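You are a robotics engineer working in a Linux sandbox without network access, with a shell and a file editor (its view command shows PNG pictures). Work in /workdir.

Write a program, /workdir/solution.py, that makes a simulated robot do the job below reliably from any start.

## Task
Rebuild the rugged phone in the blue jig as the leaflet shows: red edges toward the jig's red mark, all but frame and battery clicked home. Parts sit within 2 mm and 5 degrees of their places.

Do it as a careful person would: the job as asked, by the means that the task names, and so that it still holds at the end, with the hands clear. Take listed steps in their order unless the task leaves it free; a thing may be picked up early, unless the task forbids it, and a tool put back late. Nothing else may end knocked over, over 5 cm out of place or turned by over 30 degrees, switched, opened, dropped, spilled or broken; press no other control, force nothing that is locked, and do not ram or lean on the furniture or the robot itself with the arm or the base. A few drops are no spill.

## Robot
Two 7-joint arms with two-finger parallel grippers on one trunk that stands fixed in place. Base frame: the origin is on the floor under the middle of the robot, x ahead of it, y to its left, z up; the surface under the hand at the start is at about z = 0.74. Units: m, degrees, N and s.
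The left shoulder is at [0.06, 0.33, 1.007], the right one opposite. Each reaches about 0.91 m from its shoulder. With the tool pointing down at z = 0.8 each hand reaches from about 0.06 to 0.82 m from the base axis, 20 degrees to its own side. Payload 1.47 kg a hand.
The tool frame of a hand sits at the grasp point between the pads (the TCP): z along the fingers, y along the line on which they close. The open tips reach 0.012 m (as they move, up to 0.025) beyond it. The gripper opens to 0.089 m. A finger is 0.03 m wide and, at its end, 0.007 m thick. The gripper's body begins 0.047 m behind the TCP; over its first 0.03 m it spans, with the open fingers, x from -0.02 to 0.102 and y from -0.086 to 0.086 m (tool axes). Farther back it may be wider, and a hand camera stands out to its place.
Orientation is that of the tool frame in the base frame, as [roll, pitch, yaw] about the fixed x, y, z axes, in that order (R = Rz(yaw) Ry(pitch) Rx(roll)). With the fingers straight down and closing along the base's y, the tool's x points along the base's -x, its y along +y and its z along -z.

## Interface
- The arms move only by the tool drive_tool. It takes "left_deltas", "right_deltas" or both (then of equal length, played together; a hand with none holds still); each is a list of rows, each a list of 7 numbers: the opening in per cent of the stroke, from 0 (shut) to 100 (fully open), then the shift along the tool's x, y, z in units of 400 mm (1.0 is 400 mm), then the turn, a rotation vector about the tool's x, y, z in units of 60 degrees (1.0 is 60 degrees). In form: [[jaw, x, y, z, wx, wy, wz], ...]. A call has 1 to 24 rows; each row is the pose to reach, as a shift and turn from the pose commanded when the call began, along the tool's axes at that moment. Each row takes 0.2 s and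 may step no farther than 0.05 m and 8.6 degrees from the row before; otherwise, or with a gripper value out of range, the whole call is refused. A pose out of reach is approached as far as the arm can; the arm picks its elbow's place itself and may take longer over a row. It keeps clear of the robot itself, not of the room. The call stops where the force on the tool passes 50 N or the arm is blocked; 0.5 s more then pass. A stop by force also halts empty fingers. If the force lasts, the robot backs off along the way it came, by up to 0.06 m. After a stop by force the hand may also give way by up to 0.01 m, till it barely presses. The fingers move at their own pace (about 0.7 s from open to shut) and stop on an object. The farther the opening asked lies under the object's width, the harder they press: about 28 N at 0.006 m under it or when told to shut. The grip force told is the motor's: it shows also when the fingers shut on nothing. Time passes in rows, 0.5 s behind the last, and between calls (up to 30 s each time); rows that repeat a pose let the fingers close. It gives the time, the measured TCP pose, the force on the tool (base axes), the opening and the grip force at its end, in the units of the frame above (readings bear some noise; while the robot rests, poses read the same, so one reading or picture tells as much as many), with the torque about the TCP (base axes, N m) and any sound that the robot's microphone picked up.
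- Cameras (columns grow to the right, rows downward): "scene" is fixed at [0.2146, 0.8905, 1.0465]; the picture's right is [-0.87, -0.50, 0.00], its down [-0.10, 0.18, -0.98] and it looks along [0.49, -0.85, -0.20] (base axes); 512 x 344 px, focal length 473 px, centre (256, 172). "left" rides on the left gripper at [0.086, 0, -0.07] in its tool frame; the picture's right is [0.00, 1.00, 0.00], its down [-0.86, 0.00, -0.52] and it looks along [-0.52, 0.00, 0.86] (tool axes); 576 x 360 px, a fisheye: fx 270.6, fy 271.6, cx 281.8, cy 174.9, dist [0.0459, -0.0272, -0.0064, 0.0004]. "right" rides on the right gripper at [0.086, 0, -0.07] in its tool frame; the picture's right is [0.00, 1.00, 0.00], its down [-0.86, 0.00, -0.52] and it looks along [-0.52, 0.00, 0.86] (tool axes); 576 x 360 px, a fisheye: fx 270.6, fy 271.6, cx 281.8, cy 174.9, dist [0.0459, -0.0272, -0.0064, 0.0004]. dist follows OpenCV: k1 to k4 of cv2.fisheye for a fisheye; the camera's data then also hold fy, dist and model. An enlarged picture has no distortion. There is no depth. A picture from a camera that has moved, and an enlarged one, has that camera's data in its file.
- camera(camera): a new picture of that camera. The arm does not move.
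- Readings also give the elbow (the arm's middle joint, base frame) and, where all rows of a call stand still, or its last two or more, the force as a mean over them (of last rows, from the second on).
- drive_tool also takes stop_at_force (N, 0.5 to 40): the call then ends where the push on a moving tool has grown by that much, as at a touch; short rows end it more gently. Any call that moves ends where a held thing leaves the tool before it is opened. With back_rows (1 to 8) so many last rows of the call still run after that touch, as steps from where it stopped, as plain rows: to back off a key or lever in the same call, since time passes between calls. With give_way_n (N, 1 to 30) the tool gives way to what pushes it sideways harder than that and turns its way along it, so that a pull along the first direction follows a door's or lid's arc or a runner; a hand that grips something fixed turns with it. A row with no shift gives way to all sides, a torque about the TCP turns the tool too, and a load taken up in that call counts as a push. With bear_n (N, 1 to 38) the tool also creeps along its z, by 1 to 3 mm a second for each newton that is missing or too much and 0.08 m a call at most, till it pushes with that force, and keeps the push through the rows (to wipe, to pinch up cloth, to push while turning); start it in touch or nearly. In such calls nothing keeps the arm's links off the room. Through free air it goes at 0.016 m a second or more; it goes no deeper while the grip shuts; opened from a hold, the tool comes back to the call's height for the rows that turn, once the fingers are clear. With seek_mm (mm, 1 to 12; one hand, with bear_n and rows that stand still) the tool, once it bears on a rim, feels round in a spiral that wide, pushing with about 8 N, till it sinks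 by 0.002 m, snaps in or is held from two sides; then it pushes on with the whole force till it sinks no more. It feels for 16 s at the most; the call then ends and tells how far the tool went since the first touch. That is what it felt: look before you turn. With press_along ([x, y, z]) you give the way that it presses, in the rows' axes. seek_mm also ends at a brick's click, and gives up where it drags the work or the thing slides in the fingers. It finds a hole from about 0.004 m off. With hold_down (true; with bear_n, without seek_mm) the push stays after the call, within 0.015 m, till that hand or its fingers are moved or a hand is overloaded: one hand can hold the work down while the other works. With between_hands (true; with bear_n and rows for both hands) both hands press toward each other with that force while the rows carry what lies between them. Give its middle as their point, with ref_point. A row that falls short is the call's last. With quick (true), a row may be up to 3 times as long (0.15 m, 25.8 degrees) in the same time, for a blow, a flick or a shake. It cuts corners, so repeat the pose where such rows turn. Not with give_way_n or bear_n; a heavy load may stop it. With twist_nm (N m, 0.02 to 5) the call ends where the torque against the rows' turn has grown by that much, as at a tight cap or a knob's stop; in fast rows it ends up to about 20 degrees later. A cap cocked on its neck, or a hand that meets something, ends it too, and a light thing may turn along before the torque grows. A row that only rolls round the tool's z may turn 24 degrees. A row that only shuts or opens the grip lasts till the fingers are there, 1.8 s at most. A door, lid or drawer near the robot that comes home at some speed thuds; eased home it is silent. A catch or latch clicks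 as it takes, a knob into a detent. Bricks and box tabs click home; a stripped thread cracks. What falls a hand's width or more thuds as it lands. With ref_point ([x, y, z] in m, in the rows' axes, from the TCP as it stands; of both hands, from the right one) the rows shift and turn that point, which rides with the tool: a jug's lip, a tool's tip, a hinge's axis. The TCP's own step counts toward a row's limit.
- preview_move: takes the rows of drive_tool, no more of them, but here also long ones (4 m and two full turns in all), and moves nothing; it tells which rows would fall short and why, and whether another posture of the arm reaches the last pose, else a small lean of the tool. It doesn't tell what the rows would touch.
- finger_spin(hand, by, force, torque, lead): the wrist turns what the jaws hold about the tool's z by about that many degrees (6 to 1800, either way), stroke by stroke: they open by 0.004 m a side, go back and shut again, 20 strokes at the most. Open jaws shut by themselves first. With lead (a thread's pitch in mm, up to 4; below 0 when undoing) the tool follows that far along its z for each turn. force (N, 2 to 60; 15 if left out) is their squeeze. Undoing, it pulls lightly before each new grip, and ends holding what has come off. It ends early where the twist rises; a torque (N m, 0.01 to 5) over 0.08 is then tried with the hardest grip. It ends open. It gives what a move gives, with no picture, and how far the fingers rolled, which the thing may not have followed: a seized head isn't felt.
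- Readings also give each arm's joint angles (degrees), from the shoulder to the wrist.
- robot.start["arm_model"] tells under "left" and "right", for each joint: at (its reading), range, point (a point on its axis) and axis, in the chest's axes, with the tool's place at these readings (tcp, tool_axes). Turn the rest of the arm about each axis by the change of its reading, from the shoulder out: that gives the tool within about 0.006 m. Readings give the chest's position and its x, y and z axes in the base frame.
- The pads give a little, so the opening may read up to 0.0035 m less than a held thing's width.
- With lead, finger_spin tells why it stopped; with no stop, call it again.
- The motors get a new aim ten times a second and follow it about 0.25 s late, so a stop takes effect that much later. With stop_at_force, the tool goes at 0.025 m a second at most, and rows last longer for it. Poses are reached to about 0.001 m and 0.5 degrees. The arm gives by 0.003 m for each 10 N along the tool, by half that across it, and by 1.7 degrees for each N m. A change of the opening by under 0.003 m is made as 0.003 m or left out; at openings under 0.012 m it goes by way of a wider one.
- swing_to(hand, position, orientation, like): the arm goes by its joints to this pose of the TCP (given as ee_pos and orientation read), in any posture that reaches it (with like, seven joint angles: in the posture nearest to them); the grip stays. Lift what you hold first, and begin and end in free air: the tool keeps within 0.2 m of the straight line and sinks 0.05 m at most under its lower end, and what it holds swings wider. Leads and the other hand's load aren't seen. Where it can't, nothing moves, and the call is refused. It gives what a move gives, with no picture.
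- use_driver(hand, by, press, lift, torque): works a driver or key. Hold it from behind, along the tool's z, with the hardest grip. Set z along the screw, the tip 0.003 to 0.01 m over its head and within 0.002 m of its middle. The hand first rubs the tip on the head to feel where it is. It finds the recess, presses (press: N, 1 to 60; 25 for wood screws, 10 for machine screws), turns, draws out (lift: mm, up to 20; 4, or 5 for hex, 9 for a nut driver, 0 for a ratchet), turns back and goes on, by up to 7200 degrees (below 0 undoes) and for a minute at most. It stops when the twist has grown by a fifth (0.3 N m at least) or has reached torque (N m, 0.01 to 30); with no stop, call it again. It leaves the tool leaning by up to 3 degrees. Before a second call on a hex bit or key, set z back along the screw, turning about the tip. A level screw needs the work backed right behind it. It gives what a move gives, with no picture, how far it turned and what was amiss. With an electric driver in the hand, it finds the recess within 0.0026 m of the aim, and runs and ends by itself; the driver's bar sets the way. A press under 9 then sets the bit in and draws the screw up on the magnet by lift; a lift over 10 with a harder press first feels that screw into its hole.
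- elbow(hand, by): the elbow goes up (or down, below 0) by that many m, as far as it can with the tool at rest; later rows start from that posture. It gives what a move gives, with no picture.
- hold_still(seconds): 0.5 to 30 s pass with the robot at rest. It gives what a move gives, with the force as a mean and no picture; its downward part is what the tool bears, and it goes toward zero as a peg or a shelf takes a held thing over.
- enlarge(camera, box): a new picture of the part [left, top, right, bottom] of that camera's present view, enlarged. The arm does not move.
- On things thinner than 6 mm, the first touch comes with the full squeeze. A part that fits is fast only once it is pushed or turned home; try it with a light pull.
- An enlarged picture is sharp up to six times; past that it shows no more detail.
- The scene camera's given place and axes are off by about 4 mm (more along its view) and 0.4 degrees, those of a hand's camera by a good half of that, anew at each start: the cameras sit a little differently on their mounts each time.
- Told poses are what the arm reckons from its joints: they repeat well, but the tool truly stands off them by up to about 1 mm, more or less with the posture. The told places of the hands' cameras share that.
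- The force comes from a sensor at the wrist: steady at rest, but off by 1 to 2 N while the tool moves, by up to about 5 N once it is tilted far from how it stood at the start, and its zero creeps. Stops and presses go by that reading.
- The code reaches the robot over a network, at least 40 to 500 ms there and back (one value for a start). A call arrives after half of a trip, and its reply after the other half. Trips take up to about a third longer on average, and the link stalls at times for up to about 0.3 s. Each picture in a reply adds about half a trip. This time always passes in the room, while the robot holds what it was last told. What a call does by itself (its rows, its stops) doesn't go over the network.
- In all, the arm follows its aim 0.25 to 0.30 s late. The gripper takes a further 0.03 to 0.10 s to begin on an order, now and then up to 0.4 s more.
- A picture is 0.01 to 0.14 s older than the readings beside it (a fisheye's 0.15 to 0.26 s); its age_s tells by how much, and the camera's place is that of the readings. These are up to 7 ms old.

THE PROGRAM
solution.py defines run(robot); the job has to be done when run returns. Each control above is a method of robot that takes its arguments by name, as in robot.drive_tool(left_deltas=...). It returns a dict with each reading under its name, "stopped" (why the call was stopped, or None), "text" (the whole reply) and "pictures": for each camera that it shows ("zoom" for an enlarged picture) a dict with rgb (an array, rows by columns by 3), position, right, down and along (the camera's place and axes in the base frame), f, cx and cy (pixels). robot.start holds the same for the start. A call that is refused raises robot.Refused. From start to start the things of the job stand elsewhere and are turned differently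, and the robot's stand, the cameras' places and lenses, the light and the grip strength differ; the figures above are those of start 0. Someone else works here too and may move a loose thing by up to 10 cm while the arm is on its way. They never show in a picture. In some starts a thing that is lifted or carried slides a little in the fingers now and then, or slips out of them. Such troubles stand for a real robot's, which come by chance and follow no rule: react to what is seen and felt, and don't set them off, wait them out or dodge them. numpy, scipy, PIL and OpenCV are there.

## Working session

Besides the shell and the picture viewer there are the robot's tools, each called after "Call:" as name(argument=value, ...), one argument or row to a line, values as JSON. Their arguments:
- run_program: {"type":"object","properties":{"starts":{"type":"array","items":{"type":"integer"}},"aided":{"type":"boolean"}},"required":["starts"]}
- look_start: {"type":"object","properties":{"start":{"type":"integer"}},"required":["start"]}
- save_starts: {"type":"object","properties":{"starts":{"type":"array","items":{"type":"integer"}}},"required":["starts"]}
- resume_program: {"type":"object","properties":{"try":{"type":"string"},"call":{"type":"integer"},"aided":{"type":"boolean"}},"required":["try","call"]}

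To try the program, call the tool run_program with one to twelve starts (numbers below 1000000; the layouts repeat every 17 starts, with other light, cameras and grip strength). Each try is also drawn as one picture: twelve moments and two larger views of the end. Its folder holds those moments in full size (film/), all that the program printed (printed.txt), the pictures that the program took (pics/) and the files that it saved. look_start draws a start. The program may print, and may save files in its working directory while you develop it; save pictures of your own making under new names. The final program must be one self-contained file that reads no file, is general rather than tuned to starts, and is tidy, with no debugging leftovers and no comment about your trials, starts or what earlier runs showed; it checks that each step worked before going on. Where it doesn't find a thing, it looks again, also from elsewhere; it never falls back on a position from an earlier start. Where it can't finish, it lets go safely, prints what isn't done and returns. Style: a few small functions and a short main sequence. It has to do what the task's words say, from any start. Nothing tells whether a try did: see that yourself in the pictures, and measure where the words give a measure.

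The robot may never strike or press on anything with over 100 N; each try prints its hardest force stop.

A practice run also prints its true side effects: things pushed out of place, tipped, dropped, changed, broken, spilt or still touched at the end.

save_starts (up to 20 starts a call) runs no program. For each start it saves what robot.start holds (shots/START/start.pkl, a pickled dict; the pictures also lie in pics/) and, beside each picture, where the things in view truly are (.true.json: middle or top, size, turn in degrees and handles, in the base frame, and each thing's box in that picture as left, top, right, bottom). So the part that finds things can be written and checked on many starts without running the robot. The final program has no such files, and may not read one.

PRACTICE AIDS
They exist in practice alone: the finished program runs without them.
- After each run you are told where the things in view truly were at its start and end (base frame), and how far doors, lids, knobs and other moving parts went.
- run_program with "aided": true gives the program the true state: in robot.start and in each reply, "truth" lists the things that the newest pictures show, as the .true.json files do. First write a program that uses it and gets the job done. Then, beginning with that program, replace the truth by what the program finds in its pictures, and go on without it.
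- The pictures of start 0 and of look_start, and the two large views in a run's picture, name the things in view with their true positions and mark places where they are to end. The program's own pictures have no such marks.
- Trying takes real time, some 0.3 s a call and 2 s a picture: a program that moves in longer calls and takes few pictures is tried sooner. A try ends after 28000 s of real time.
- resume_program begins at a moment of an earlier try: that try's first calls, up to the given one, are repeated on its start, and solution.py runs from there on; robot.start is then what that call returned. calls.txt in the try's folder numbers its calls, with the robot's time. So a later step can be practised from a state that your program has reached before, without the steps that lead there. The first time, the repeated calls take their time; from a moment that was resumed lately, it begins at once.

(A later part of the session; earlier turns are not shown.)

```bash
cd /workdir/dev; cat src/c_view.py src/d_hand.py
```

```text
# ---------------------------------------------------------------- seeing

def tip_length(opening):
    """How far the fingertips reach beyond the grasp point."""
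    return np.interp(opening, [0, 9.6, 17.7, 30.7, 45, 57.7, 70.7, 88.7], [24.1, 25, 25.2, 24.9, 23.6, 21.8, 18.4, 12.1])


def hand_boxes(opening):
    """The gripper as boxes in its own axes."""
    tip = -tip_length(opening)
    shape = solid(0, 0, 80, 172, 44, 80)
    for sign in (1, -1):
        for thickness, above_tip in ((7.5, -0.5), (15, 9), (45, 30)):
            shape += solid(0, sign * (opening / 2 + 0.3 + thickness / 2), 33, thickness, tip + above_tip, 47)
    return shape.boxes


def hidden(eye, points, boxes):
    """Which points have a box between them and the eye."""
    ray = eye - points + 1e-9
    out = np.zeros(len(points), bool)
    for low, high in boxes:
        a, b = (low - points) / ray, (high - points) / ray
        out |= np.minimum(a, b).max(1).clip(0) < np.maximum(a, b).min(1).clip(None, 1)
    return out


class View:
    """An enlarged picture with the poses of its camera and of the hand."""

    def __init__(self, picture, hand, opening, mount):
        self.rgb = picture["rgb"]
        self.image = cv2.GaussianBlur(np.sqrt(self.rgb.astype(np.float32) * 255), (0, 0), 0.8)
        self.focal, self.centre = picture["f"], np.array([picture["cx"], picture["cy"]]) - 0.5
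        self.hand, self.opening = hand, opening
        camera = pose(np.array(picture["position"]) * 1000)
        camera[:3, :3] = np.transpose([picture["right"], picture["down"], picture["along"]])
        self.camera = camera @ mount

    def pixels(self, points, nudge=np.eye(4)):
        seen = apply(inv(self.camera @ nudge), points)
        return self.centre + self.focal * seen[..., :2] / np.maximum(seen[..., 2:], 1)

    def sample(self, pixels):
        pixels = pixels.astype(np.float32)
        return cv2.remap(self.image, pixels[..., 0], pixels[..., 1], cv2.INTER_LINEAR, borderMode=cv2.BORDER_REPLICATE)

    def margin(self, pixels):
        """How many pixels lie between these and the picture's border."""
        return np.minimum(pixels, np.array(self.rgb.shape[1::-1]) - 1 - pixels).min(-1)

    def visible(self, shape, at, others=()):
        """Which edge samples of a shape at this pose are in sight; others are (shape, pose) pairs in the way."""
        eye, points = self.camera[:3, 3], apply(at, shape.edges[:, :3])
        toward = ((apply(inv(at), eye) - shape.edges[:, :3]) * shape.edges[:, 3:6]).sum(1)
        good = (toward - 15) * shape.edges[:, 6] >= 0
        good &= self.margin(self.pixels(points)) > 8
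        for boxes, m in [(hand_boxes(self.opening), self.hand), (shape.boxes, at)] + [(s.boxes, m) for s, m in others]:
            good[good] = ~hidden(apply(inv(m), eye), apply(inv(m), points[good]), boxes)
        return good


class Plan:
    """A picture laid on a level square around a middle, and the directions of its edges (as doubled angles)."""

    def __init__(self, view, middle, half, resolution):
        self.half, self.resolution = half, resolution
        rows, columns = (np.indices((2 * half + 1,) * 2) - half) * resolution
        pixels = view.pixels(middle + np.dstack([columns, rows, 0 * rows]))
        self.image = view.sample(pixels)
        dx, dy = (cv2.Sobel(self.image, cv2.CV_32F, *d, scale=0.125) for d in ((1, 0), (0, 1)))
        power = (dx * dx + dy * dy).sum(2)
        strength = (view.margin(pixels) > 4) / (0.6 * power + 0.6 * cv2.GaussianBlur(power, (0, 0), 1.5) + 12)
        tensor = np.dstack([(dx * dx - dy * dy).sum(2), 2 * (dx * dy).sum(2)]) * strength[..., None]
        self.edges = cv2.GaussianBlur(tensor.astype(np.float32), (0, 0), 0.7)

    def squares(self):
        """Each cell's squared distance from the middle."""
        return ((np.indices(self.image.shape[:2]) - self.half) ** 2).sum(0) * self.resolution ** 2

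    def around(self, values, inner, outer):
        """The mean of these values over a ring round each cell."""
        reach = int(outer / self.resolution) + 1
        distance = np.hypot(*np.ogrid[-reach:reach + 1, -reach:reach + 1]) * self.resolution
        ring = np.float32((distance >= inner) & (distance <= outer))
        return cv2.filter2D(values.astype(np.float32), -1, ring / ring.sum())

    def clutter(self, inner, outer):
        return self.around(np.linalg.norm(self.edges, axis=2), inner, outer)

    def off_colour(self, tint, white, inner, outer):
        """How far the colour round each cell lies from a tint; about 1 at the tolerance."""
        colour = self.around(100 * np.log((self.image + 1) / white), inner, outer)
        colour = colour @ np.float32([[1 / 3, 1, 0], [1 / 3, -1, -1], [1 / 3, 0, 1]])
        return np.linalg.norm((colour - tint) / (np.abs(tint) * [0.25, 0.4, 0.4] + [25, 7, 7]), axis=2)


def search(view, shape, guess, reach, turns, resolution, others=(), penalty=None, keep=1):
    """The best (score, pose) matches of a shape within reach of a guess and at these turns from it."""
    eye, middle = view.camera[:3, 3], guess[:3, 3] + UP * np.median(shape.edges[:, 2])
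    size = int((np.linalg.norm(shape.edges[:, :2], axis=1).max() + np.ptp(shape.edges[:, 2])) / resolution) + 4
    span = int(reach / resolution)
    plan = Plan(view, middle, span + size, resolution)
    best, best_turn = np.full((2 * span + 1,) * 2, -1.0), np.zeros((2 * span + 1,) * 2)
    seen = shape.edges[view.visible(shape, guess, others)]
    for turn in turns:
        at = guess @ pose(yaw=turn)
        edges = shape.edges[view.visible(shape, at, others)] if abs(turn) > 10 else seen
        rays = apply(at, edges[:, :3]) - eye
        cells = np.rint((eye + rays * (middle[2] - eye[2]) / rays[:, 2:] - middle) / resolution).astype(int)
        cells = cells.clip(-size, size) + size
        double = 2 * (np.arctan2(edges[:, 4], edges[:, 3]) + np.radians(angles(at)[0]))
        template = np.zeros((2 * size + 1, 2 * size + 1, 2), np.float32)
        np.add.at(template, (cells[:, 1], cells[:, 0]), np.c_[np.cos(double), np.sin(double)])
        score = cv2.matchTemplate(plan.edges, template, cv2.TM_CCORR) / max(len(edges), 30)
        best_turn[score > best] = turn
        best = np.maximum(best, score)
    if penalty:
        best -= penalty(plan)[size:-size, size:-size]
    found = []
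    for _ in range(keep):
        row, column = np.unravel_index(best.argmax(), best.shape)
        offset = np.array([column - span, row - span, 0]) * resolution
        found.append((best[row, column], shifted(guess, offset) @ pose(yaw=best_turn[row, column])))
        cv2.circle(best, (int(column), int(row)), size // 2, -1.0, -1)
    return found


def nearest_edges(view, start, ahead, reach):
    """The picture's edges across these short lines, within reach (pixels): places, normals and weights."""
    along = (ahead - start) / np.linalg.norm(ahead - start, axis=1, keepdims=True)
    normal = along[:, ::-1] * [1, -1]
    across = np.arange(-reach - 1, reach + 1.1, 0.5)
    grid = (start[:, None, None] + normal[:, None, None] * across[:, None, None]
            + along[:, None, None] * np.arange(-2, 3)[:, None])
    profile = view.sample(grid.reshape(len(start), -1, 2)).reshape(len(start), len(across), 5, 3).mean(2)
    slope = np.linalg.norm(profile[:, 2:] - profile[:, :-2], axis=2)
    before, here, after, across = slope[:, :-2], slope[:, 1:-1], slope[:, 2:], across[2:-2]
    merit = here * (here >= before) * (here > after) * np.exp(-(across / reach) ** 2)
    pick = np.arange(len(start)), merit.argmax(1)
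    bend = np.minimum(before[pick] - 2 * here[pick] + after[pick], -1e-6)
    offset = across[pick[1]] + np.clip(0.25 * (before[pick] - after[pick]) / bend, -0.5, 0.5)
    return start + normal * offset[:, None], normal, np.clip(here[pick] / 6 - 0.3, 0, 1) * (merit[pick] > 0)


def nudge(values):
    return pose(values[:3], *values[3:])


def fit(views, shape, guess, doubt, others=(), reaches=(6, 4, 3, 2, 2)):
    """Lays a shape on the pictures' edges.

    doubt tells how far x, y, z, yaw, lean and roll may lie from the guess; six more free the camera's mount.
    Returns the pose, the share of the samples that lie on an edge, and the correction of the mount.
    """
    seen = [(view, shape.edges[view.visible(shape, guess, others)]) for view in views]
    seen = [(view, edges) for view, edges in seen if len(edges) > 8]
    if not seen:
        return guess, 0.0, np.eye(4)
    values, free = np.zeros(12), len(doubt)

    def project(values, slide=0.0):
        at, mount = guess @ nudge(values[:6]), nudge(values[6:])
        return [view.pixels(apply(at, edges[:, :3] + slide * np.cross(UP, edges[:, 3:6])), mount) for view, edges in seen]

    for reach in reaches:
        lines = zip(seen, project(values), project(values, 0.1))
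        place, normal, weight = map(np.concatenate, zip(*(nearest_edges(v, a, b, reach) for (v, _), a, b in lines)))
        now = np.vstack(project(values))
        slopes = np.transpose([((np.vstack(project(values + 0.01 * axis)) - now) * normal).sum(1) * 100
                               for axis in np.eye(12)[:free]])
        miss, change, prior = ((place - now) * normal).sum(1), np.zeros(free), 4 / np.square(doubt)
        for _ in range(4):
            trust = weight / (1 + ((miss - slopes @ change) / (reach / 3)) ** 2)
            change = np.linalg.solve(slopes.T * trust @ slopes + np.diag(prior), slopes.T * trust @ miss - prior * values[:free])
        values[:free] += change
    tolerance = max(1.2, 0.2 * views[0].focal / np.linalg.norm((views[0].camera - guess)[:3, 3]))
    share = np.mean((weight > 0.2) & (abs(miss - slopes @ change) < tolerance))
    return guess @ nudge(values[:6]), share, nudge(values[6:])


# ---------------------------------------------------------------- moving

FLIP = np.diag([1.0, -1, -1, 1])
OPEN, CLEAR_HEIGHT, PAD_HALF = 89.0, 818.0, 15.3
SIDE_GIVE = 0.15  # mm for each N
SHOULDER = np.array([60.0, 330, 1007])
LENS = np.array([86.0, 0, 70])
LENS_AXES = np.array([[0, -1, 0], [-0.857, 0, 0.515], [-0.515, 0, -0.857]])


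def in_reach(goal):
    """Whether the left arm gets its hand to a pose with the elbow still bent."""
    shoulder = apply(inv(goal), SHOULDER)
    return np.hypot(np.hypot(*shoulder[:2]) - 76, shoulder[2] - 247) < 636


def unwound(heading):
    """A heading within half a turn of the middle of the wrist's range."""
    return wrap(heading - 20) + 20


def raised(goal, height=CLEAR_HEIGHT):
    return shifted(goal, UP * max(0.0, height - goal[2, 3]))


class Hand:
    """One arm, moved by absolute poses, and its camera."""

    def __init__(self, robot, side):
        self.robot, self.side, self.snapped, self.mount = robot, side, False, np.eye(4)
        self.fisheye = robot.camera(camera=side)["pictures"][side]
        self.read(robot.start)
        self.aim, self.jaw = self.pose, self.opening
        self.heading = unwound(angles(self.pose)[0])

    def read(self, reply):
        self.reply = reply
        tool = pose(np.array(reply[self.side + "_ee_pos"]) * 1000)
        tool[:3, :3] = Rotation.from_euler("xyz", reply[self.side + "_orientation"], degrees=True).as_matrix()
        self.pose, self.opening = tool @ FLIP, reply[self.side + "_grip_width"] * 1000
        self.force = np.array(reply.get(self.side + "_mean force") or reply[self.side + "_force"])
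        self.holds = reply[self.side + "_grasp_force"] > 5 and self.opening > 2
        self.flipped = reply[self.side + "_joint angles"][1] < 0
        self.snapped |= any(line.startswith("heard") and "snap" in line for line in reply.get("text", "").splitlines())

    def move(self, goal=None, jaw=None, step=40.0, rest=0, **options):
        """Goes straight to a pose, in rows of this step. False if it was stopped or fell short."""
        goal = self.aim if goal is None else goal
        self.jaw = self.jaw if jaw is None else jaw
        start = np.r_[self.aim[:3, 3], self.heading, angles(self.aim)[1]]
        way = np.r_[goal[:3, 3], angles(goal)[:2]] - start
        way[3] = wrap(way[3]) if abs(wrap(way[3])) < 15 else unwound(angles(goal)[0]) - self.heading
        count = int(max(1, np.linalg.norm(way[:3]) / step + 0.99, np.linalg.norm(way[3:]) / 7 + 0.99))
        stations = [start + way * min(1, (i + 1) / count) for i in range(count + rest)]
        for first in range(0, len(stations), 20):
            batch = stations[first:first + 20]
            rows = [self.row(pose(s[:3], *s[3:])) for s in batch]
            self.read(self.robot.drive_tool(**{self.side + "_deltas": rows}, **options))
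            self.aim, self.heading = pose(batch[-1][:3], *batch[-1][3:]), batch[-1][3]
            if self.reply["stopped"] or "out of reach" in self.reply["text"]:
                share = (self.pose[:3, 3] - start[:3]) @ way[:3] / max(way[:3] @ way[:3], 1e-6)
                end = start + way * np.clip(share, 0, 1)
                self.aim, self.heading = pose(end[:3], *end[3:]), end[3]
                if "stop_at_force" not in options:
                    self.settle(0)
                return False
        if rest and abs(self.force[2]) < 3:
            self.settle(0.5)
        return True

    def settle(self, play):
        """Takes the measured pose as the commanded one, but for this much play."""
        turns = angles(self.pose) + np.clip(wrap(angles(self.aim) - angles(self.pose)), -0.7 * play, 0.7 * play)
        self.heading += wrap(turns[0] - self.heading)
        self.aim = pose(self.pose[:3, 3] + np.clip((self.aim - self.pose)[:3, 3], -play, play), *turns)

    def lengthwise(self, at):
        """The turn, 0 or 180, that lays the pads along a thing's x axis with the lesser roll of the wrist."""
        return 180 * (abs(wrap(self.heading - angles(at)[0])) > 135)

    def travel(self, goal, jaw=None, height=CLEAR_HEIGHT, **options):
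        """Rises clear of the work and goes across to a pose, or to above it."""
        risen = self.aim[2, 3] > height - 1 or self.move(raised(self.aim, height), step=15)
        if not (risen and self.move(raised(goal, height), jaw, rest=3, **options)):
            raise Trouble("the hand was stopped on its way")

    def lower(self, goal, beyond=0.0):
        """Goes down to a pose, then slowly this much beyond it. True if it met something."""
        near = shifted(goal, UP * (4 if beyond else 0))
        if self.aim[2, 3] > near[2, 3] and not self.move(near, step=4, rest=0 if beyond else 2, stop_at_force=4):
            return True
        return bool(beyond) and not self.move(shifted(goal, -UP * beyond), step=1, stop_at_force=2.5)

    def push(self, most):
        """Pushes straight down from a touch, steering against sideways forces, till a snap or this force."""
        start, zero, drift = self.pose, self.force, np.zeros(3)
        for _ in range(25):
            load = self.force - zero
            if self.snapped or load[2] > most:
                break
            side = (SIDE_GIVE * load + (start - self.pose)[:3, 3]) * [1, 1, 0]
            drift += 0.35 * side
            if not self.move(shifted(self.aim, 0.8 * side + drift - UP * np.clip(0.3 * (most + 1 - load[2]), 0.5, 1.6)), rest=3):
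                break
        self.move(start, step=5)

    def row(self, goal):
        delta = inv(self.aim @ FLIP) @ goal @ FLIP
        turn = Rotation.from_matrix(delta[:3, :3]).as_rotvec(degrees=True)
        return [float(v) for v in (np.clip(self.jaw / 0.89, 0, 100), *(delta[:3, 3] / 400), *(turn / 60))]

    def look(self, place, radius):
        """An enlarged picture of what lies within this radius of a place."""
        x, y, z = ray = LENS_AXES @ (apply(inv(self.pose), place) - LENS)
        eye = self.fisheye
        scale = eye["f"] * np.arctan2(np.hypot(x, y), z) / max(np.hypot(x, y), 1e-6)
        size = np.array(eye["rgb"].shape[1::-1])
        half = np.clip(eye["f"] * np.arctan2(radius, np.linalg.norm(ray)), 45, size[1] / 2)
        middle = np.clip([eye["cx"] + scale * x, eye["cy"] + scale * y], half, size - half)
        box = [int(v) for v in (*(middle - half), *(middle + half))]
        picture = self.robot.enlarge(camera=self.side, box=box)["pictures"]["zoom"]
        return View(picture, self.pose, self.opening, self.mount)
```

```bash
cd /workdir/dev; cat src/e_find.py
```

```text
# ---------------------------------------------------------------- finding

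SURVEY = [(x, y) for i, x in enumerate((330, 500, 670, 840)) for y in (505, 340, 175, 10)[::(-1) ** i]]
WORK_DEPTH = 272.0  # from the jig to just before the leaflet


def recognise(view, white, part, guess, reach, keep=1):
    """Matches of a part at any turn, by its edges, its colour and the plain ground around it."""
    resolution = np.clip(part.radius / 45, 0.33, 1.2) * (1.6 if reach > 50 else 1)
    step = np.degrees(2 * resolution / part.radius)

    def penalty(plan):
        own = plan.off_colour(part.tint, white, 0, 0.4 * min(part.size[:2]))
        ring = part.radius + 3, part.radius + 9
        ground = 0.1 * np.clip(plan.off_colour((-3, -2, 3), white, *ring) - 0.7, 0, 1) + 0.4 * plan.clutter(*ring)
        return 0.3 * np.clip(own - 0.7, 0, 1.5) + ground * (part.radius < 25)

    turns = np.arange(-part.period / 2, part.period / 2, step)
    return search(view, part.shape, guess, reach, turns, resolution, penalty=penalty, keep=keep)


def measure(view, shape, guess, reach, swing, doubt, others=(), loose=True):
    """The exact pose of a shape within this reach and swing of a guess (None if not there); a loose one may tilt."""
    radius = np.linalg.norm(shape.edges[:, :2], axis=1).max()
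    resolution = np.clip(radius / 150, 0.25, 0.4)
    turns = np.linspace(-swing, swing, 2 * int(np.radians(swing) * radius / resolution / 2) + 1) if swing > 1 else [0]
    score, start = search(view, shape, guess, reach, turns, resolution, others, lambda plan: 0.003 * plan.squares())[0]
    at, share, _ = fit([view], shape, start, doubt, others)
    if loose and share < 0.85 and radius > 18:
        askew, better, _ = fit([view], shape, start, (3, 3, 3, 2, 3, 3), others, (12, 9, 6, 4, 3, 2))
        at, share = (askew, better) if better > share + 0.12 else (at, share)
    return at if score > 0.2 and share > 0.4 else None


class Bench:
    """The working hand and what it knows of the table."""

    def __init__(self, robot):
        Hand(robot, "right").move(pose((300, -300, 1060), 180))
        self.hand = Hand(robot, "left")
        self.jig = Part("jig", JIG, (176, 83, 0), (-8, -29, 26), 360)
        self.built = JIG
        self.views, self.white, self.heights, self.lie = [], None, {}, 90.0

    def overhead(self, place, radius):
        """A picture from as nearly straight above a place as the arm gets."""
        self.hand.travel(pose((np.clip(place[0] + radius / 2 - 38, 350, 620), np.clip(place[1], 0, 600), 990), 0, 31), OPEN)
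        return self.hand.look(place, radius)

    def survey(self):
        self.views = [self.overhead((*spot, TABLE + 10), 110) for spot in SURVEY]
        self.white = np.median([np.median(view.image, axis=(0, 1)) for view in self.views], axis=0)

    def likely(self, part):
        """The poses in the work area at which the survey shows something like a part."""
        height = TABLE + (0 if part.radius > 60 and part is not self.jig else 11)
        yaw = self.lie if part.period == ROUND else 90
        depth = np.inf if part is self.jig else self.jig.at[0, 3] + WORK_DEPTH
        matches = [match for spot, view in zip(SURVEY, self.views) if spot[0] - 90 < depth
                   for match in recognise(view, self.white, part, pose((*spot, height), yaw), 90, keep=3) if match[1][0, 3] < depth]
        matches.sort(key=lambda match: -match[0])
        poses = []
        for score, at in matches:
            if score > matches[0][0] - 0.15 and all(np.linalg.norm((at - other)[:2, 3]) > 20 for other in poses):
                poses.append(at)
        return poses[:5]

    def inspect(self, part, guesses):
        """The best (score, pose) of a part in close looks at these guesses."""
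        matches = [recognise(self.overhead(at[:3, 3], part.radius + 35), self.white, part, at, 30)[0] for at in guesses]
        return max(matches, key=lambda match: match[0], default=(0, None))

    def locate(self, part):
        """Finds a part where it was or where the last survey shows it, else by a new survey."""
        known = part.at is not None
        score, at = self.inspect(part, [part.at] if known else self.likely(part))
        if score < 0.53:
            self.survey()
            score, at = max((score + 0.15 * known, at), self.inspect(part, self.likely(part)), key=lambda match: match[0])
        if score < 0.45:
            raise Trouble("it was not found")
        if part.period == 180 and not known:
            self.lie = angles(at)[0]  # round parts are taken to lie like their neighbours
        part.at = at

    def level(self):
        """Sets the jig's height by its end bar; the arm tells another height once its shoulder has flipped."""
        hand, jig = self.hand, self.jig
        if hand.flipped not in self.heights and not hand.holds:
            bar, back = replace(jig, at=jig.at @ pose((94, 0, 0)), size=(0, 0, 5)), hand.aim
            feel_height(hand, bar, hand.lengthwise(jig.at), 0)
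            if not self.heights or abs(bar.at[2, 3] - jig.at[2, 3]) < 3.2:
                self.heights[hand.flipped] = bar.at[2, 3]
            hand.travel(back)
        jig.at[2, 3] = self.heights.get(hand.flipped, jig.at[2, 3])

    def ground(self, at):
        """This pose, let down on what lies under it."""
        place, boxes = apply(inv(self.jig.at), at[:3, 3])[:2], self.built.boxes
        under = ((boxes[:, 0, :2] <= place) & (place <= boxes[:, 1, :2])).all(1)
        return pose((*at[:2, 3], self.jig.at[2, 3] + boxes[under, 1, 2].max(initial=-8)), angles(at)[0])

    def free_spot(self):
        """The emptiest place on the table in front of the jig."""
        middle = np.array([self.jig.at[0, 3] - 135, self.jig.at[1, 3], TABLE])
        clutter = Plan(self.overhead(middle, 120), middle, 110, 1.0).clutter(0, 55)[55:-55, 85:-85]
        row, column = np.unravel_index(clutter.argmin(), clutter.shape)
        return middle + [column - 25, row - 55, 0]

    def calibrate(self):
        """Finds the jig by sight and touch, and the camera's mount by looking at it from four sides."""
        hand, jig = self.hand, self.jig
        self.locate(jig)
        self.level()
        views = []
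        for turn in (90, 0, -90, -180):
            hand.travel(shifted(jig.at, UP * 100) @ pose(yaw=turn), OPEN)
            views.append(hand.look(jig.at[:3, 3], jig.radius))
        seen = np.array([search(view, JIG, jig.at, 10, np.arange(-2, 2.1, 0.5), 0.5)[0][1] for view in views])
        jig.at = pose((*seen[:, :2, 3].mean(0), jig.at[2, 3]), np.mean([angles(at)[0] for at in seen]))
        rough = pose(np.mean([view.camera[:3, :3].T @ (jig.at - at)[:3, 3] for view, at in zip(views, seen)], axis=0))
        for view in views:
            view.camera = view.camera @ rough
        jig.at, share, fine = fit(views, JIG, jig.at, (2, 2, 0.05, 1, 0.02, 0.02, 2, 2, 2, 0.4, 0.4, 0.4), reaches=(8, 6, 4, 3, 3))
        if share < 0.3:
            raise Trouble("the jig could not be measured")
        hand.mount = rough @ fine
        for view in self.views:
            view.camera = view.camera @ hand.mount
```

```bash
cd /workdir/dev; cat src/f_work.py; cat t_dbg.py t_drop.py
```

```text
# ---------------------------------------------------------------- handling

def over(at, turn, lean, opening, height):
    """The hand's pose with the lowest edge of its fingertips at this height over a thing's underside."""
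    tips = pose(at[:3, 3] + UP * height, angles(at)[0] + turn, lean)
    return tips @ pose((PAD_HALF if lean else 0, 0, tip_length(opening)))


def feel_height(hand, part, turn, lean, opening=0.0):
    """Touches a part's top, and corrects its height by that."""
    top = over(part.at, turn, lean, opening, part.size[2])
    hand.travel(top, opening, stop_at_force=14)
    if not hand.lower(top, beyond=16):
        raise Trouble("its top was not felt")
    part.at = shifted(part.at, UP * (hand.pose[2, 3] - top[2, 3]))


def width_of(part, turn):
    return part.size[0 if round(turn / 90) % 2 else 1]


def pick(bench, part, turn, lean=0.0):
    """Grips and lifts a part; returns its pose in the hand."""
    hand, width = bench.hand, width_of(part, turn)
    feel_height(hand, part, turn, lean)
    bench.level()
    opening = width + (4.5 if part.at[2, 3] > bench.jig.at[2, 3] + 3 or part.radius > 60 else 7)
    hand.move(over(part.at, turn, lean, opening, part.size[2] + 12))
    hand.move(jaw=opening + 8, rest=4)
    view = hand.look(part.at[:3, 3] + UP * part.size[2] / 2, part.radius + 10)
    at = measure(view, part.shape, part.at, 8, min(6, part.period / 2), (1, 1, 0.1, min(2, part.period), 0.1, 0.1))
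    if at is None:
        raise Trouble("it is not where it was seen")
    part.at, grip = at, over(at, turn, lean, width, part.grip - (2 if lean else 0))
    hand.move(over(at, turn, lean, width, part.size[2] + 3), opening, rest=3)
    if hand.lower(grip) and hand.pose[2, 3] > over(at, turn, lean, width, part.grip + 2.4)[2, 3]:
        raise Trouble("the fingers met something")
    hand.move(raised(grip, hand.pose[2, 3] - 0.5), width - 7, rest=4)
    held = inv(hand.pose) @ at
    if abs(hand.opening - width) > 1.8 or not hand.move(shifted(hand.aim, UP * 12), step=4):
        raise Trouble("it was not gripped")
    return pose(held[:3, 3] * [1, 0, 1], 0, -lean) @ pose(yaw=-turn)


def check_hold(hand):
    if not hand.holds:
        raise Trouble("it slipped from the fingers")


def carry(bench, part, held, goal):
    """Takes a held part to above a pose; returns the hand's pose for setting it there."""
    hand, there = bench.hand, goal @ inv(held)
    clear = bench.jig.at[2, 3] + max(19, bench.built.boxes[:, 1, 2].max() + 9)
    try:
        hand.travel(there, height=clear + (there - goal)[2, 3], step=25)
        check_hold(hand)
    finally:
        part.at = bench.ground(hand.pose @ held)
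    return pose(there[:3, 3], *angles(there)[:2])


def let_go(hand, rise=14.0):
    hand.move(jaw=max(hand.opening, hand.jaw) + 4.5, rest=3)
    hand.move(shifted(hand.aim, UP * rise), step=5, rest=2)


def within_reach(part, turn, lean):
    return in_reach(raised(over(part.at, turn, lean, 0, part.size[2])))


def drag(bench, part):
    """Draws a long part toward the robot with the fingertips on its top."""
    hand, turn = bench.hand, -angles(part.at)[0]
    feel_height(hand, part, turn, 30, opening=24)
    start, way = hand.aim, np.zeros(3)
    while not within_reach(replace(part, at=shifted(part.at, way * 0.8)), 0, 0):
        way[0] -= 5
    hand.move(shifted(start, -UP * 3), step=1)
    hand.move(shifted(hand.aim, way), step=4)
    part.at = shifted(part.at, (hand.pose - start)[:3, 3] * [1, 1, 0])
    hand.move(shifted(hand.aim, UP * 15), step=5, rest=1)


def stage(bench, part):
    """Fetches a small part with a leaning hand and sets it down where the upright hand reaches it."""
    hand, yaw = bench.hand, angles(part.at)[0]
    turn = 90 * round(wrap(np.degrees(np.arctan2(*(part.at[:3, 3] - SHOULDER)[1::-1])) - yaw) / 90)
    lean = next((lean for lean in (20, 26, 32, 38) if within_reach(part, turn, lean)), 44)
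    spot = pose(bench.free_spot(), yaw)
    held = pick(bench, part, turn, lean)
    hand.lower(shifted(carry(bench, part, held, spot), UP * 2), beyond=6)
    let_go(hand)
    part.at = spot


def compare(bench, part, guess, reach, doubt=(1, 1, 0.1, 2, 0.3, 0.3)):
    """A part's pose (None if it is not seen) and its seat's, both from one picture."""
    seat = bench.jig.at @ pose(part.seat)
    view = bench.hand.look((seat[:3, 3] + guess[:3, 3]) / 2 + UP * part.size[2] / 2, part.radius + 20)
    at = measure(view, part.shape, guess, reach, min(2 * doubt[3], part.period / 2), doubt, [(bench.built, bench.jig.at)])
    cover = [(part.shape, guess if at is None else at)]
    jig = measure(view, bench.built, bench.jig.at, 3, 0, (1, 1, 0.1, 0.2, 0.05, 0.05), cover, loose=False)
    return at, seat if jig is None else jig @ pose(part.seat)


def miss(part, at, seat):
    """The level move that takes a part to its seat, and the farthest that any of its edges has to go."""
    turn = wrap(angles(seat)[0] - angles(at)[0], part.period)
    move = pose(seat[:3, 3] * [1, 1, 0], turn) @ pose(-at[:3, 3] * [1, 1, 0])
    return move, np.linalg.norm((seat - at)[:2, 3]) + abs(np.radians(turn)) * part.size[0] / 2


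def place(bench, part, held):
    """Lines a held part up over its seat, sets it down, corrects what is still amiss, and lets go."""
    hand, seat = bench.hand, bench.jig.at @ pose(part.seat)
    hand.lower(shifted(carry(bench, part, held, shifted(seat, UP * part.rest)), UP * 8))
    bench.level()
    for touches in range(5):
        check_hold(hand)
        at, seat = compare(bench, part, hand.pose @ held, 6, (1, 1, 0.1, 0.4, 0.3, 0.3))
        at = hand.pose @ held if at is None else at
        held, gap = inv(hand.pose) @ at, (at - seat)[2, 3] - part.rest
        move, distance = miss(part, at, seat)
        if touches and (distance + max(gap, 0) / 2 < 1 or touches == 4):
            break
        home = move @ pose(hand.pose[:3, 3] - UP * gap, angles(hand.pose)[0])
        if touches:
            hand.move(shifted(hand.aim, UP * 3))
        hand.move(raised(home, hand.aim[2, 3]), rest=3)
        hand.lower(home, beyond=4)
    let_go(hand)
    part.at = shifted(seat, UP * part.rest)


def press(bench, part):
    """Presses a part that lies on its seat with shut fingertips until it is home."""
    hand = bench.hand
    hand.move(jaw=hand.jaw + 10, rest=3)
    at, seat = compare(bench, part, part.at, 6)
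    if at is not None and miss(part, at, seat)[1] > 2 and not hand.snapped:
        part.at = at
        raise Trouble("it lies beside its seat")
    top = over(seat, hand.lengthwise(seat), 0, 0, part.size[2] + part.rest)
    hand.move(shifted(top, UP * 12), jaw=0, rest=4)
    hand.lower(top, beyond=5)
    level = -3 < hand.pose[2, 3] - top[2, 3] < 1 + part.clicks
    if part.clicks and level:
        hand.push(46)
    hand.move(shifted(top, UP * 14), step=5, rest=1)
    if not (hand.snapped if part.clicks else level):
        raise Trouble("it did not go home")


def best_turn(bench, part, turn):
    """This turn of the grip or the opposite one: that which suits the wrist and keeps the camera toward the jig."""
    def cost(turn):
        grip = part.at @ pose(yaw=turn)
        strain = max(0, abs(unwound(angles(grip)[0]) - 20) - 125)
        return np.linalg.norm(apply(grip, LENS)[:2] - bench.jig.at[:2, 3]) + 30 * strain

    return min(turn, turn + 180, key=cost)


def install(bench, part):
    for _ in range(6):
        try:
            bench.locate(part)
            if not within_reach(part, part.turn, 0):
                (drag if part.radius > 60 else stage)(bench, part)
                bench.locate(part)
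            held = pick(bench, part, best_turn(bench, part, part.turn))
            bench.hand.snapped = False
            place(bench, part, held)
            press(bench, part)
            bench.built += part.shape.at(part.seat)
            return
        except Trouble as trouble:
            print(f"{part.name}: {trouble}")
            if bench.hand.holds:
                bench.hand.lower(shifted(bench.hand.aim, -UP * 4), beyond=70)
            let_go(bench.hand)
    raise Trouble(f"the {part.name} could not be fitted")


def run(robot):
    bench, todo = Bench(robot), parts()
    try:
        bench.calibrate()
        while todo:
            install(bench, todo[0])
            todo.pop(0)
    except (Trouble, robot.Refused) as trouble:
        print(f"Stopped: {trouble}. Not fitted: {', '.join(part.name for part in todo)}.")
    bench.hand.move(raised(bench.hand.aim), step=15)
    bench.hand.move(pose((400, 400, 1000)), OPEN)


import pickle, time, builtins
np.set_printoptions(suppress=True,precision=2,linewidth=200)
HOMES=(); LOG=[]; _F=open('dbg.txt','w'); CUR=['jig']; _H=[None]; _N=[0]
def say(*a): builtins.print(*a,file=_F,flush=True)
def print(*a): say('!!',*a); builtins.print(*a)
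def six(m): return np.r_[m[:3,3],angles(m)]
_look=Hand.look
def look(self,place,radius):
    v=_look(self,place,radius); v.idx=len(LOG)
    LOG.append(dict(rgb=cv2.imencode('.jpg',v.rgb,[1,97,cv2.IMWRITE_JPEG_SAMPLING_FACTOR,cv2.IMWRITE_JPEG_SAMPLING_FACTOR_444])[1],f=v.focal,centre=v.centre,hand=v.hand,opening=v.opening,camera=v.camera,mount=self.mount,tag='%d %s'%(v.idx,CUR[0]),fits=[]))
    return v
Hand.look=look
_read=Hand.read
def read(self,reply):
    _read(self,reply); _H[0]=self; heard=[l for l in reply.get('text','').splitlines() if l.startswith('heard')]
    if self.side=='left' and (heard or reply['stopped'] or abs(reply['left_force'][2])>4 or 'reach' in reply['text']):
        say('    t%.0f'%reply['clock'],six(self.pose).round(1),'F',self.force.round(1),'w%.1f'%self.opening,*heard,str(reply['stopped']).split('): ')[-1].replace('the force on the tool changed by as much as was asked; the commanded pose now lies on the row\'s line, as far along as the tool got','touch')[:70])
Hand.read=read
_search=search
def search(view,*a,**k):
    r=_search(view,*a,**k); search.last=r[0][0]; return r
_fit=fit
def fit(views,shape,guess,*a,**k):
    r=_fit(views,shape,guess,*a,**k); fit.last=r[1]
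    if len(views)>1: say('  fit',six(r[0]),'%.2f'%r[1],six(r[2]))
    return r
_measure=measure
def measure(view,shape,guess,*a,**k):
    r=_measure(view,shape,guess,*a,**k)
    if r is None:
        say('  #%d measure FAILED %.2f %.2f'%(view.idx,search.last,fit.last)); LOG[view.idx]['fits'].append((shape.edges,shape.boxes,guess,guess)); return r
    LOG[view.idx]['fits'].append((shape.edges,shape.boxes,guess,r))
    say('  #%d measure'%view.idx,six(r),'d',six(inv(guess)@r)[:4],'%.2f %.2f'%(search.last,fit.last)); return r
_rec=recognise
def recognise(view,white,part,guess,reach,**k):
    r=_rec(view,white,part,guess,reach,**k)
    if reach<50: say('  rec #%d'%view.idx,' | '.join('%.2f %s'%(s,six(m)[:4].round()) for s,m in r))
    else: ALL.extend(r)
    return r
ALL=[]; _likely=Bench.likely
def likely(self,part):
    ALL.clear(); r=_likely(self,part); say('  rec all',' | '.join('%.2f %s'%(s,six(m)[:4].round()) for s,m in sorted(ALL,key=lambda q:-q[0]) if any(m is x for x in r))); return r
Bench.likely=likely
_miss=miss
def miss(part,at,seat):
    r=_miss(part,at,seat); say('  miss %.2f'%r[1],six(inv(seat)@at)); return r
def _wrap(name):
    f=globals()[name]
    def g(*a,**k):
        part=a[1]; CUR[0]=part.name.split()[-1]+' '+name
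        say(('\n== ' if name=='install' else ' ')+name,part.name,'t%.0f'%_H[0].reply['clock'],'J',np.round(_H[0].reply['left_joint angles']),*a[2:] if name in('pick',) else ())
        r=f(*a,**k)
        if name=='feel_height': say('  z %.2f'%part.at[2,3])
        if name=='press':
            h=a[0].hand
            for turn in HOMES:
                h.move(pose(h.aim[:3,3],angles(a[0].jig.at)[0]+turn),jaw=min(88,width_of(part,turn)+14),rest=4)
                say('  HOME',turn); CUR[0]=part.name.split()[-1]+' home'; q=compare(a[0],part,a[0].jig.at@pose(part.seat),3)
                if q[0] is not None: miss(part,*q)
        if name=='pick': say('  held',six(r),'w%.1f'%_H[0].opening)
        return r
    globals()[name]=g
for _n in ('install','pick','place','press','feel_height','drag','stage'):
    if _n in globals(): _wrap(_n)
_run=run
def run(robot):
    t=time.time()
    try: _run(robot)
    finally:
        pickle.dump(LOG,open('log.pkl','wb')); say('real',time.time()-t,'cpu',time.process_time())

_level=Bench.level
def level(self):
    n=len(self.heights); _level(self)
    if len(self.heights)>n: say('  heights',self.heights)
Bench.level=level


import random
_rng=random.Random(); _done=set(); _DROP=[None]
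_row=Hand.row
def row(self,goal):
    if _DROP[0] is not None and np.linalg.norm(goal[:2,3]-_DROP[0][0])<=_DROP[0][1]:
        self.jaw=self.opening+5; _DROP[0]=None
    return _row(self,goal)
Hand.row=row
_carry=carry
def carry(bench,part,held,goal):
    h=bench.hand
    if not _done: _rng.seed(int(bench.white[0]*1000)); _done.add(0)
    if part.name not in _done and _rng.random()<0.6:
        _done.add(part.name); there=goal@inv(held); d=np.linalg.norm((there-h.aim)[:2,3]); f=_rng.choice([_rng.uniform(0,d),_rng.uniform(0,90),_rng.uniform(20,70)])
        clear=bench.jig.at[2,3]+max(19,bench.built.boxes[:,1,2].max()+9); hz=clear+(there-goal)[2,3]
        h.move(raised(h.aim,hz),step=15); k=min(1,max(0,1-(f-25)/d)); a=h.aim
        yaw=h.heading+k*(unwound(angles(there)[0])-h.heading)
        _DROP[0]=(there[:2,3].copy(),f+25); h.move(pose((*(a[:2,3]+k*(there-a)[:2,3]),hz),yaw,angles(there)[1]),step=25)
        if _DROP[0] is not None: _DROP[0]=None; h.move(jaw=h.opening+5,rest=2)
        part.at=bench.ground(h.pose@held); say('  DROP',six(inv(bench.jig.at)@part.at))
        raise Trouble('DROP')
    return _carry(bench,part,held,goal)
def print(*a):
    say('!!',*a)
    if 'DROP' not in a[0]: builtins.print(*a)
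```

```bash
cd /workdir/dev; diff -r src_034 src; cat ed.py sec.py aft.py sd.py lib.py; ls /workdir /workdir/tries 2>/dev/null | head -60
```

```text
diff -r src_034/d_hand.py src/d_hand.py
42a43
>         self.flipped = reply[self.side + "_joint angles"][1] < 0
74a76,79
> 
>     def lengthwise(self, at):
>         """The turn, 0 or 180, that lays the pads along a thing's x axis with the lesser roll of the wrist."""
>         return 180 * (abs(wrap(self.heading - angles(at)[0])) > 135)
diff -r src_034/e_find.py src/e_find.py
24,25c24,25
< def measure(view, shape, guess, reach, swing, others=(), doubt=(1, 1, 0.1, 1, 0.1, 0.1)):
<     """The exact pose of a shape that lies within this reach and swing of a guess; None if it is not there."""
---
> def measure(view, shape, guess, reach, swing, doubt, others=(), loose=True):
>     """The exact pose of a shape within this reach and swing of a guess (None if not there); a loose one may tilt."""
31c31
<     if share < 0.85 and radius > 18:
---
>     if loose and share < 0.85 and radius > 18:
45c45
<         self.views, self.white = [], None
---
>         self.views, self.white, self.heights, self.lie = [], None, {}, 90.0
58a59
>         yaw = self.lie if part.period == ROUND else 90
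61c62
<                    for match in recognise(view, self.white, part, pose((*spot, height), 90), 90, keep=3) if match[1][0, 3] < depth]
---
>                    for match in recognise(view, self.white, part, pose((*spot, height), yaw), 90, keep=3) if match[1][0, 3] < depth]
69,76c70,73
<     def guesses(self, part):
<         """Poses to look at, and the score that counts there: where a part was, by the last survey, by a new one."""
<         if part.at is not None:
<             yield [part.at], 0.35
<         elif self.views:
<             yield self.likely(part), 0.53
<         self.survey()
<         yield self.likely(part), 0.42
---
>     def inspect(self, part, guesses):
>         """The best (score, pose) of a part in close looks at these guesses."""
>         matches = [recognise(self.overhead(at[:3, 3], part.radius + 35), self.white, part, at, 30)[0] for at in guesses]
>         return max(matches, key=lambda match: match[0], default=(0, None))
79,87c76,97
<         """Finds a part with a close look from above."""
<         for guesses, enough in self.guesses(part):
<             matches = [recognise(self.overhead(guess[:3, 3], part.radius + 35), self.white, part, guess, 30)[0]
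<                        for guess in guesses]
<             score, at = max(matches, key=lambda match: match[0])
<             if score > enough:
<                 part.at = at
<                 return
<         raise Trouble("it was not found")
---
>         """Finds a part where it was or where the last survey shows it, else by a new survey."""
>         known = part.at is not None
>         score, at = self.inspect(part, [part.at] if known else self.likely(part))
>         if score < 0.53:
>             self.survey()
>             score, at = max((score + 0.15 * known, at), self.inspect(part, self.likely(part)), key=lambda match: match[0])
>         if score < 0.45:
>             raise Trouble("it was not found")
>         if part.period == 180 and not known:
>             self.lie = angles(at)[0]  # round parts are taken to lie like their neighbours
>         part.at = at
> 
>     def level(self):
>         """Sets the jig's height by its end bar; the arm tells another height once its shoulder has flipped."""
>         hand, jig = self.hand, self.jig
>         if hand.flipped not in self.heights and not hand.holds:
>             bar, back = replace(jig, at=jig.at @ pose((94, 0, 0)), size=(0, 0, 5)), hand.aim
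>             feel_height(hand, bar, hand.lengthwise(jig.at), 0)
>             if not self.heights or abs(bar.at[2, 3] - jig.at[2, 3]) < 3.2:
>                 self.heights[hand.flipped] = bar.at[2, 3]
>             hand.travel(back)
>         jig.at[2, 3] = self.heights.get(hand.flipped, jig.at[2, 3])
106c116
<         feel_height(hand, jig, 0, 0)
---
>         self.level()
diff -r src_034/f_work.py src/f_work.py
27a28
>     bench.level()
32c33
<     at = measure(view, part.shape, part.at, 8, min(6, part.period / 2), doubt=(1, 1, 0.1, min(2, part.period), 0.1, 0.1))
---
>     at = measure(view, part.shape, part.at, 8, min(6, part.period / 2), (1, 1, 0.1, min(2, part.period), 0.1, 0.1))
56c57
<         hand.travel(there, height=clear + (there - goal)[2, 3])
---
>         hand.travel(there, height=clear + (there - goal)[2, 3], step=25)
101,102c102,104
<     at = measure(view, part.shape, guess, reach, min(2 * doubt[3], part.period / 2), [(bench.built, bench.jig.at)], doubt)
<     jig = measure(view, bench.built, bench.jig.at, 2.5, 0, [(part.shape, guess if at is None else at)], (1, 1, 0.1, 0.2, 0.05, 0.05))
---
>     at = measure(view, part.shape, guess, reach, min(2 * doubt[3], part.period / 2), doubt, [(bench.built, bench.jig.at)])
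>     cover = [(part.shape, guess if at is None else at)]
>     jig = measure(view, bench.built, bench.jig.at, 3, 0, (1, 1, 0.1, 0.2, 0.05, 0.05), cover, loose=False)
116a119
>     bench.level()
139c142
<     if at is not None and miss(part, at, seat)[1] > 2:
---
>     if at is not None and miss(part, at, seat)[1] > 2 and not hand.snapped:
142c145
<     top = over(seat, 180 * (abs(wrap(hand.heading - angles(seat)[0])) > 135), 0, 0, part.size[2] + part.rest)
---
>     top = over(seat, hand.lengthwise(seat), 0, 0, part.size[2] + part.rest)
def sub(f,a,b):
    f='/workdir/dev/src/'+f; s=open(f).read(); assert s.count(a)==1,(f,a,s.count(a)); open(f,'w').write(s.replace(a,b))
def between(f,a,b,new):
    f='/workdir/dev/src/'+f; s=open(f).read(); i=s.index(a); j=s.index(b,i) if b else len(s); open(f,'w').write(s[:i]+new+s[j:])
import sys,re
# sec.py run start pattern : the log of one part, without HOME views and reference measures
L=open('/workdir/runs/%03d_start%s/dbg.txt'%(int(sys.argv[1]),sys.argv[2])).read().split('\n== ')
for sec in L:
    if sys.argv[3] in sec.split('\n')[0]:
        ls=sec.split('  HOME')[0].split('\n'); out=[]; last=None
        for l in ls:
            m=re.match(r'  #(\d+) measure',l)
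            if m:
                if m.group(1)==last and 'FAIL' not in l: continue
                last=m.group(1)
            if l.startswith(' feel_h'): continue
            l=re.sub(r' +',' ',l).replace('[ ','[').replace(' ]',']').replace(' None','')
            out.append(l[:150])
        print('\n'.join(out))
# first overhead look after each drop
from lib import *
import re,sys
run=int(sys.argv[1]); ims=[]
for s in sys.argv[2:]:
    V=loaddbg(run,s)
    for sec in open('/workdir/runs/%03d_start%s/dbg.txt'%(run,s)).read().split('\n== ')[1:]:
        m=re.search(r'DROP \[(.*)\]',sec)
        if m:
            v=V[int(re.search(r'rec #(\d+)',sec[m.end():]).group(1))]; v.tag='%s: %s'%(s,v.tag); ims.append(draw(v,[],0.38))
mont(ims,6)
from lib import *
import sys
V=loaddbg(int(sys.argv[1]),sys.argv[2]); cols=int(sys.argv[3]); size=int(sys.argv[4])
mont([draw(V[abs(int(i))],[(s,r) for s,g,r in V[int(i)].fits] if int(i)>0 else [],size/576) for i in sys.argv[5:]],cols)
import glob,pickle
exec(''.join(open(f).read() for f in sorted(glob.glob('/workdir/dev/src/*.py'))))
from tk import mont,gam,grid
np.set_printoptions(suppress=True,precision=2,linewidth=200)
def mkview(d,mount=np.eye(4)):
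    if 'camera' in d:
        c=d['camera']; p=dict(rgb=d['rgb'],f=d['f'],cx=d['centre'][0]+.5,cy=d['centre'][1]+.5,position=c[:3,3]/1000,right=c[:3,0],down=c[:3,1],along=c[:3,2]); v=View(p,d['hand'],d['opening'],mount)
    else:
        H=np.eye(4)
        if 'tcp' in d: H[:3,:3]=d['R']; H[:3,3]=d['tcp']; H=H@FLIP
        else:
            A=np.array([d['right'],d['down'],d['along']]); H[:3,:3]=A.T@LENS_AXES; H[:3,3]=np.array(d['position'])*1000-H[:3,:3]@LENS
        v=View(d,H,d.get('w',88.7),mount)
    v.tag=d.get('tag'); return v
def loadlog(run,mount=np.eye(4)): return [mkview(d,mount) for d in pickle.load(open(glob.glob('/workdir/runs/%03d_*/log.pkl'%run)[0],'rb'))]
def six(m): return np.r_[m[:3,3],angles(m)]
def draw(v,items,scale=1.0,others=()):
    im=cv2.resize(gam(v.rgb),None,fx=scale,fy=scale,interpolation=cv2.INTER_CUBIC if scale>1 else cv2.INTER_AREA)
    for k,(s,m) in enumerate(items):
        e=s.edges[v.visible(s,m,[o for o in list(items)+list(others) if o[0] is not s])]
        for q in (v.pixels(apply(m,e[:,:3]))+.5)*scale-.5: cv2.circle(im,tuple(int(a*16) for a in q),12,[(0,255,0),(255,0,255),(0,255,255)][k%3],-1,cv2.LINE_AA,4)
    cv2.putText(im,str(v.tag),(4,14),0,0.45,(255,255,0),1)
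    return im
import json
def loadrun(run,start,mount=np.eye(4)): return [mkview(d,mount) for d in pickle.load(open('/workdir/runs/%03d_start%d/log.pkl'%(run,start),'rb'))]
def truth(s):
    T={}
    for f in glob.glob(f'/workdir/shots/{s}/pics/*.true.json'):
        for t in json.load(open(f))['things']: T[t['name']]=pose((t['centre'][0]*1000,t['centre'][1]*1000,t['foot_top_z'][0]*1000),t['yaw']+180)
    if 'finger sensor' not in T: T['finger sensor']=T['card hatch']@pose((52,0,0))
    if 'vibration motor' not in T: T['vibration motor']=T['lens cover']@pose((52,0,0))
    if 'earpiece' not in T: T['earpiece']=T['large shield']@pose((52,0,0))
    return T
def mosaic(views,x0,x1,y0,y1,res,z=755):
    X,Y=np.meshgrid(np.arange(x1,x0,-res),np.arange(y1,y0,-res),indexing='ij'); G=np.dstack([X,Y,0*X+z])
    out=np.zeros(G.shape,np.uint8); best=np.zeros(X.shape)
    for v in views:
        p=v.pixels(G).astype(np.float32); m=v.margin(p); im=cv2.remap(v.rgb,p[...,0],p[...,1],cv2.INTER_LINEAR)
        out[m>best]=im[m>best]; best=np.maximum(best,m)
    return out
def loaddbg(run,start='*'):
    out=[]
    for d in pickle.load(open(glob.glob('/workdir/runs/%03d_start%s/log.pkl'%(run,start))[0],'rb')):
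        d['rgb']=cv2.imdecode(d['rgb'],1); v=mkview(d); v.fits=[(Shape(e,b),g,r) for e,b,g,r in d['fits']]; v.mount=d['mount']; out.append(v)
    return out
/workdir:
dev
pics
runs
shots
solution.py
start0
```

```bash
cd /workdir/runs; ls | tail -40; for d in 028* 029* 03[0-5]*; do n=$(grep -c -E '!!' $d/dbg.txt 2>/dev/null); [ "$n" != "0" ] && echo "$d: $(grep -E '!!|left the tool' $d/dbg.txt | cut -c1-110 | tr '\n' ';' | sed 's/  */ /g' | cut -c1-700)"; done
```

```text
021_start4
022_start4
023_start4
024_start4
025_start14
025_start4
026_start14
027_start14
028_start13
028_start14
029_start4
030_start4
031_start4
032_start4
033_start1
033_start12
033_start13
033_start16
033_start6
033_start9
034_start13
034_start17
034_start19
034_start20
034_start21
034_start22
034_start24
034_start25
034_start27
034_start28
034_start31
034_start32
035_start13
035_start31
036_start0
036_start10
036_start13
036_start16
036_start3
036_start7
028_start13:  t107 [636.5 182.6 818. 86.9 -0. 0. ] F [ 0. 0.1 -0.2] w53.2 the held thing left the tool; the comm;!! screen frame: the hand was stopped on its way;!! wide camera: it did not go home;!! thick battery: it lies beside its seat;!! thick battery: it did not go home;!! finger sensor: it lies beside its seat;
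028_start14: !! wide camera: it lies beside its seat;!! wide camera: it was not found;!! thick battery: it was not gripped;!! thick battery: it did not go home;!! thick battery: it did not go home;!! thick battery: it did not go home;!! card hatch: it is not where it was seen;
029_start4: 
030_start4: 
031_start4: 
032_start4: 
033_start1:  t701 [437.2 181.4 804.8 89. -0.2 0.2] F [-0.1 -0.1 -0.8] w42.4 the held thing left the tool; the comm;!! thick battery: the hand was stopped on its way;!! back shell: it is not where it was seen;
033_start12:  t113 [663.7 217.4 793.1 22.5 0.1 -0.2] F [ 0.1 0.5 -0.1] w52.8 the held thing left the tool; the comm;!! screen frame: the hand was stopped on its way; t142 [624.5 210. 793.5 90.5 -0. -0.1] F [0.2 0.5 0.7] w53.2 the held thing left the tool; the command;!! screen frame: the hand was stopped on its way;
033_start13: !! main camera: the hand was stopped on its way;!! main camera: the hand was stopped on its way;!! main camera: the hand was stopped on its way;!! main camera: the hand was stopped on its way;!! main camera: the hand was stopped on its way;!! main camera: the hand was stopped on its way;!! Stopped: the main camera could not be fitted. Not fitted: main camera, large shield, small shield, vibratio;
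034_start13: !! large shield: it lies beside its seat;!! large shield: it lies beside its seat;!! large shield: it lies beside its seat;!! vibration motor: it lies beside its seat;
034_start21: !! screen frame: it is not where it was seen;!! screen frame: it was not gripped;
034_start31:  t1405 [478.6 177.9 809.6 91.2 -0.1 0.1] F [ 1.5 0. -0.1] w27.2 the held thing left the tool; the com;!! card hatch: the hand was stopped on its way;
035_start13: 
035_start31: grep: 029_start4/dbg.txt: No such file or directory
grep: 030_start4/dbg.txt: No such file or directory
grep: 031_start4/dbg.txt: No such file or directory
grep: 032_start4/dbg.txt: No such file or directory
grep: 035_start13/dbg.txt: No such file or directory
grep: 035_start31/dbg.txt: No such file or directory
```

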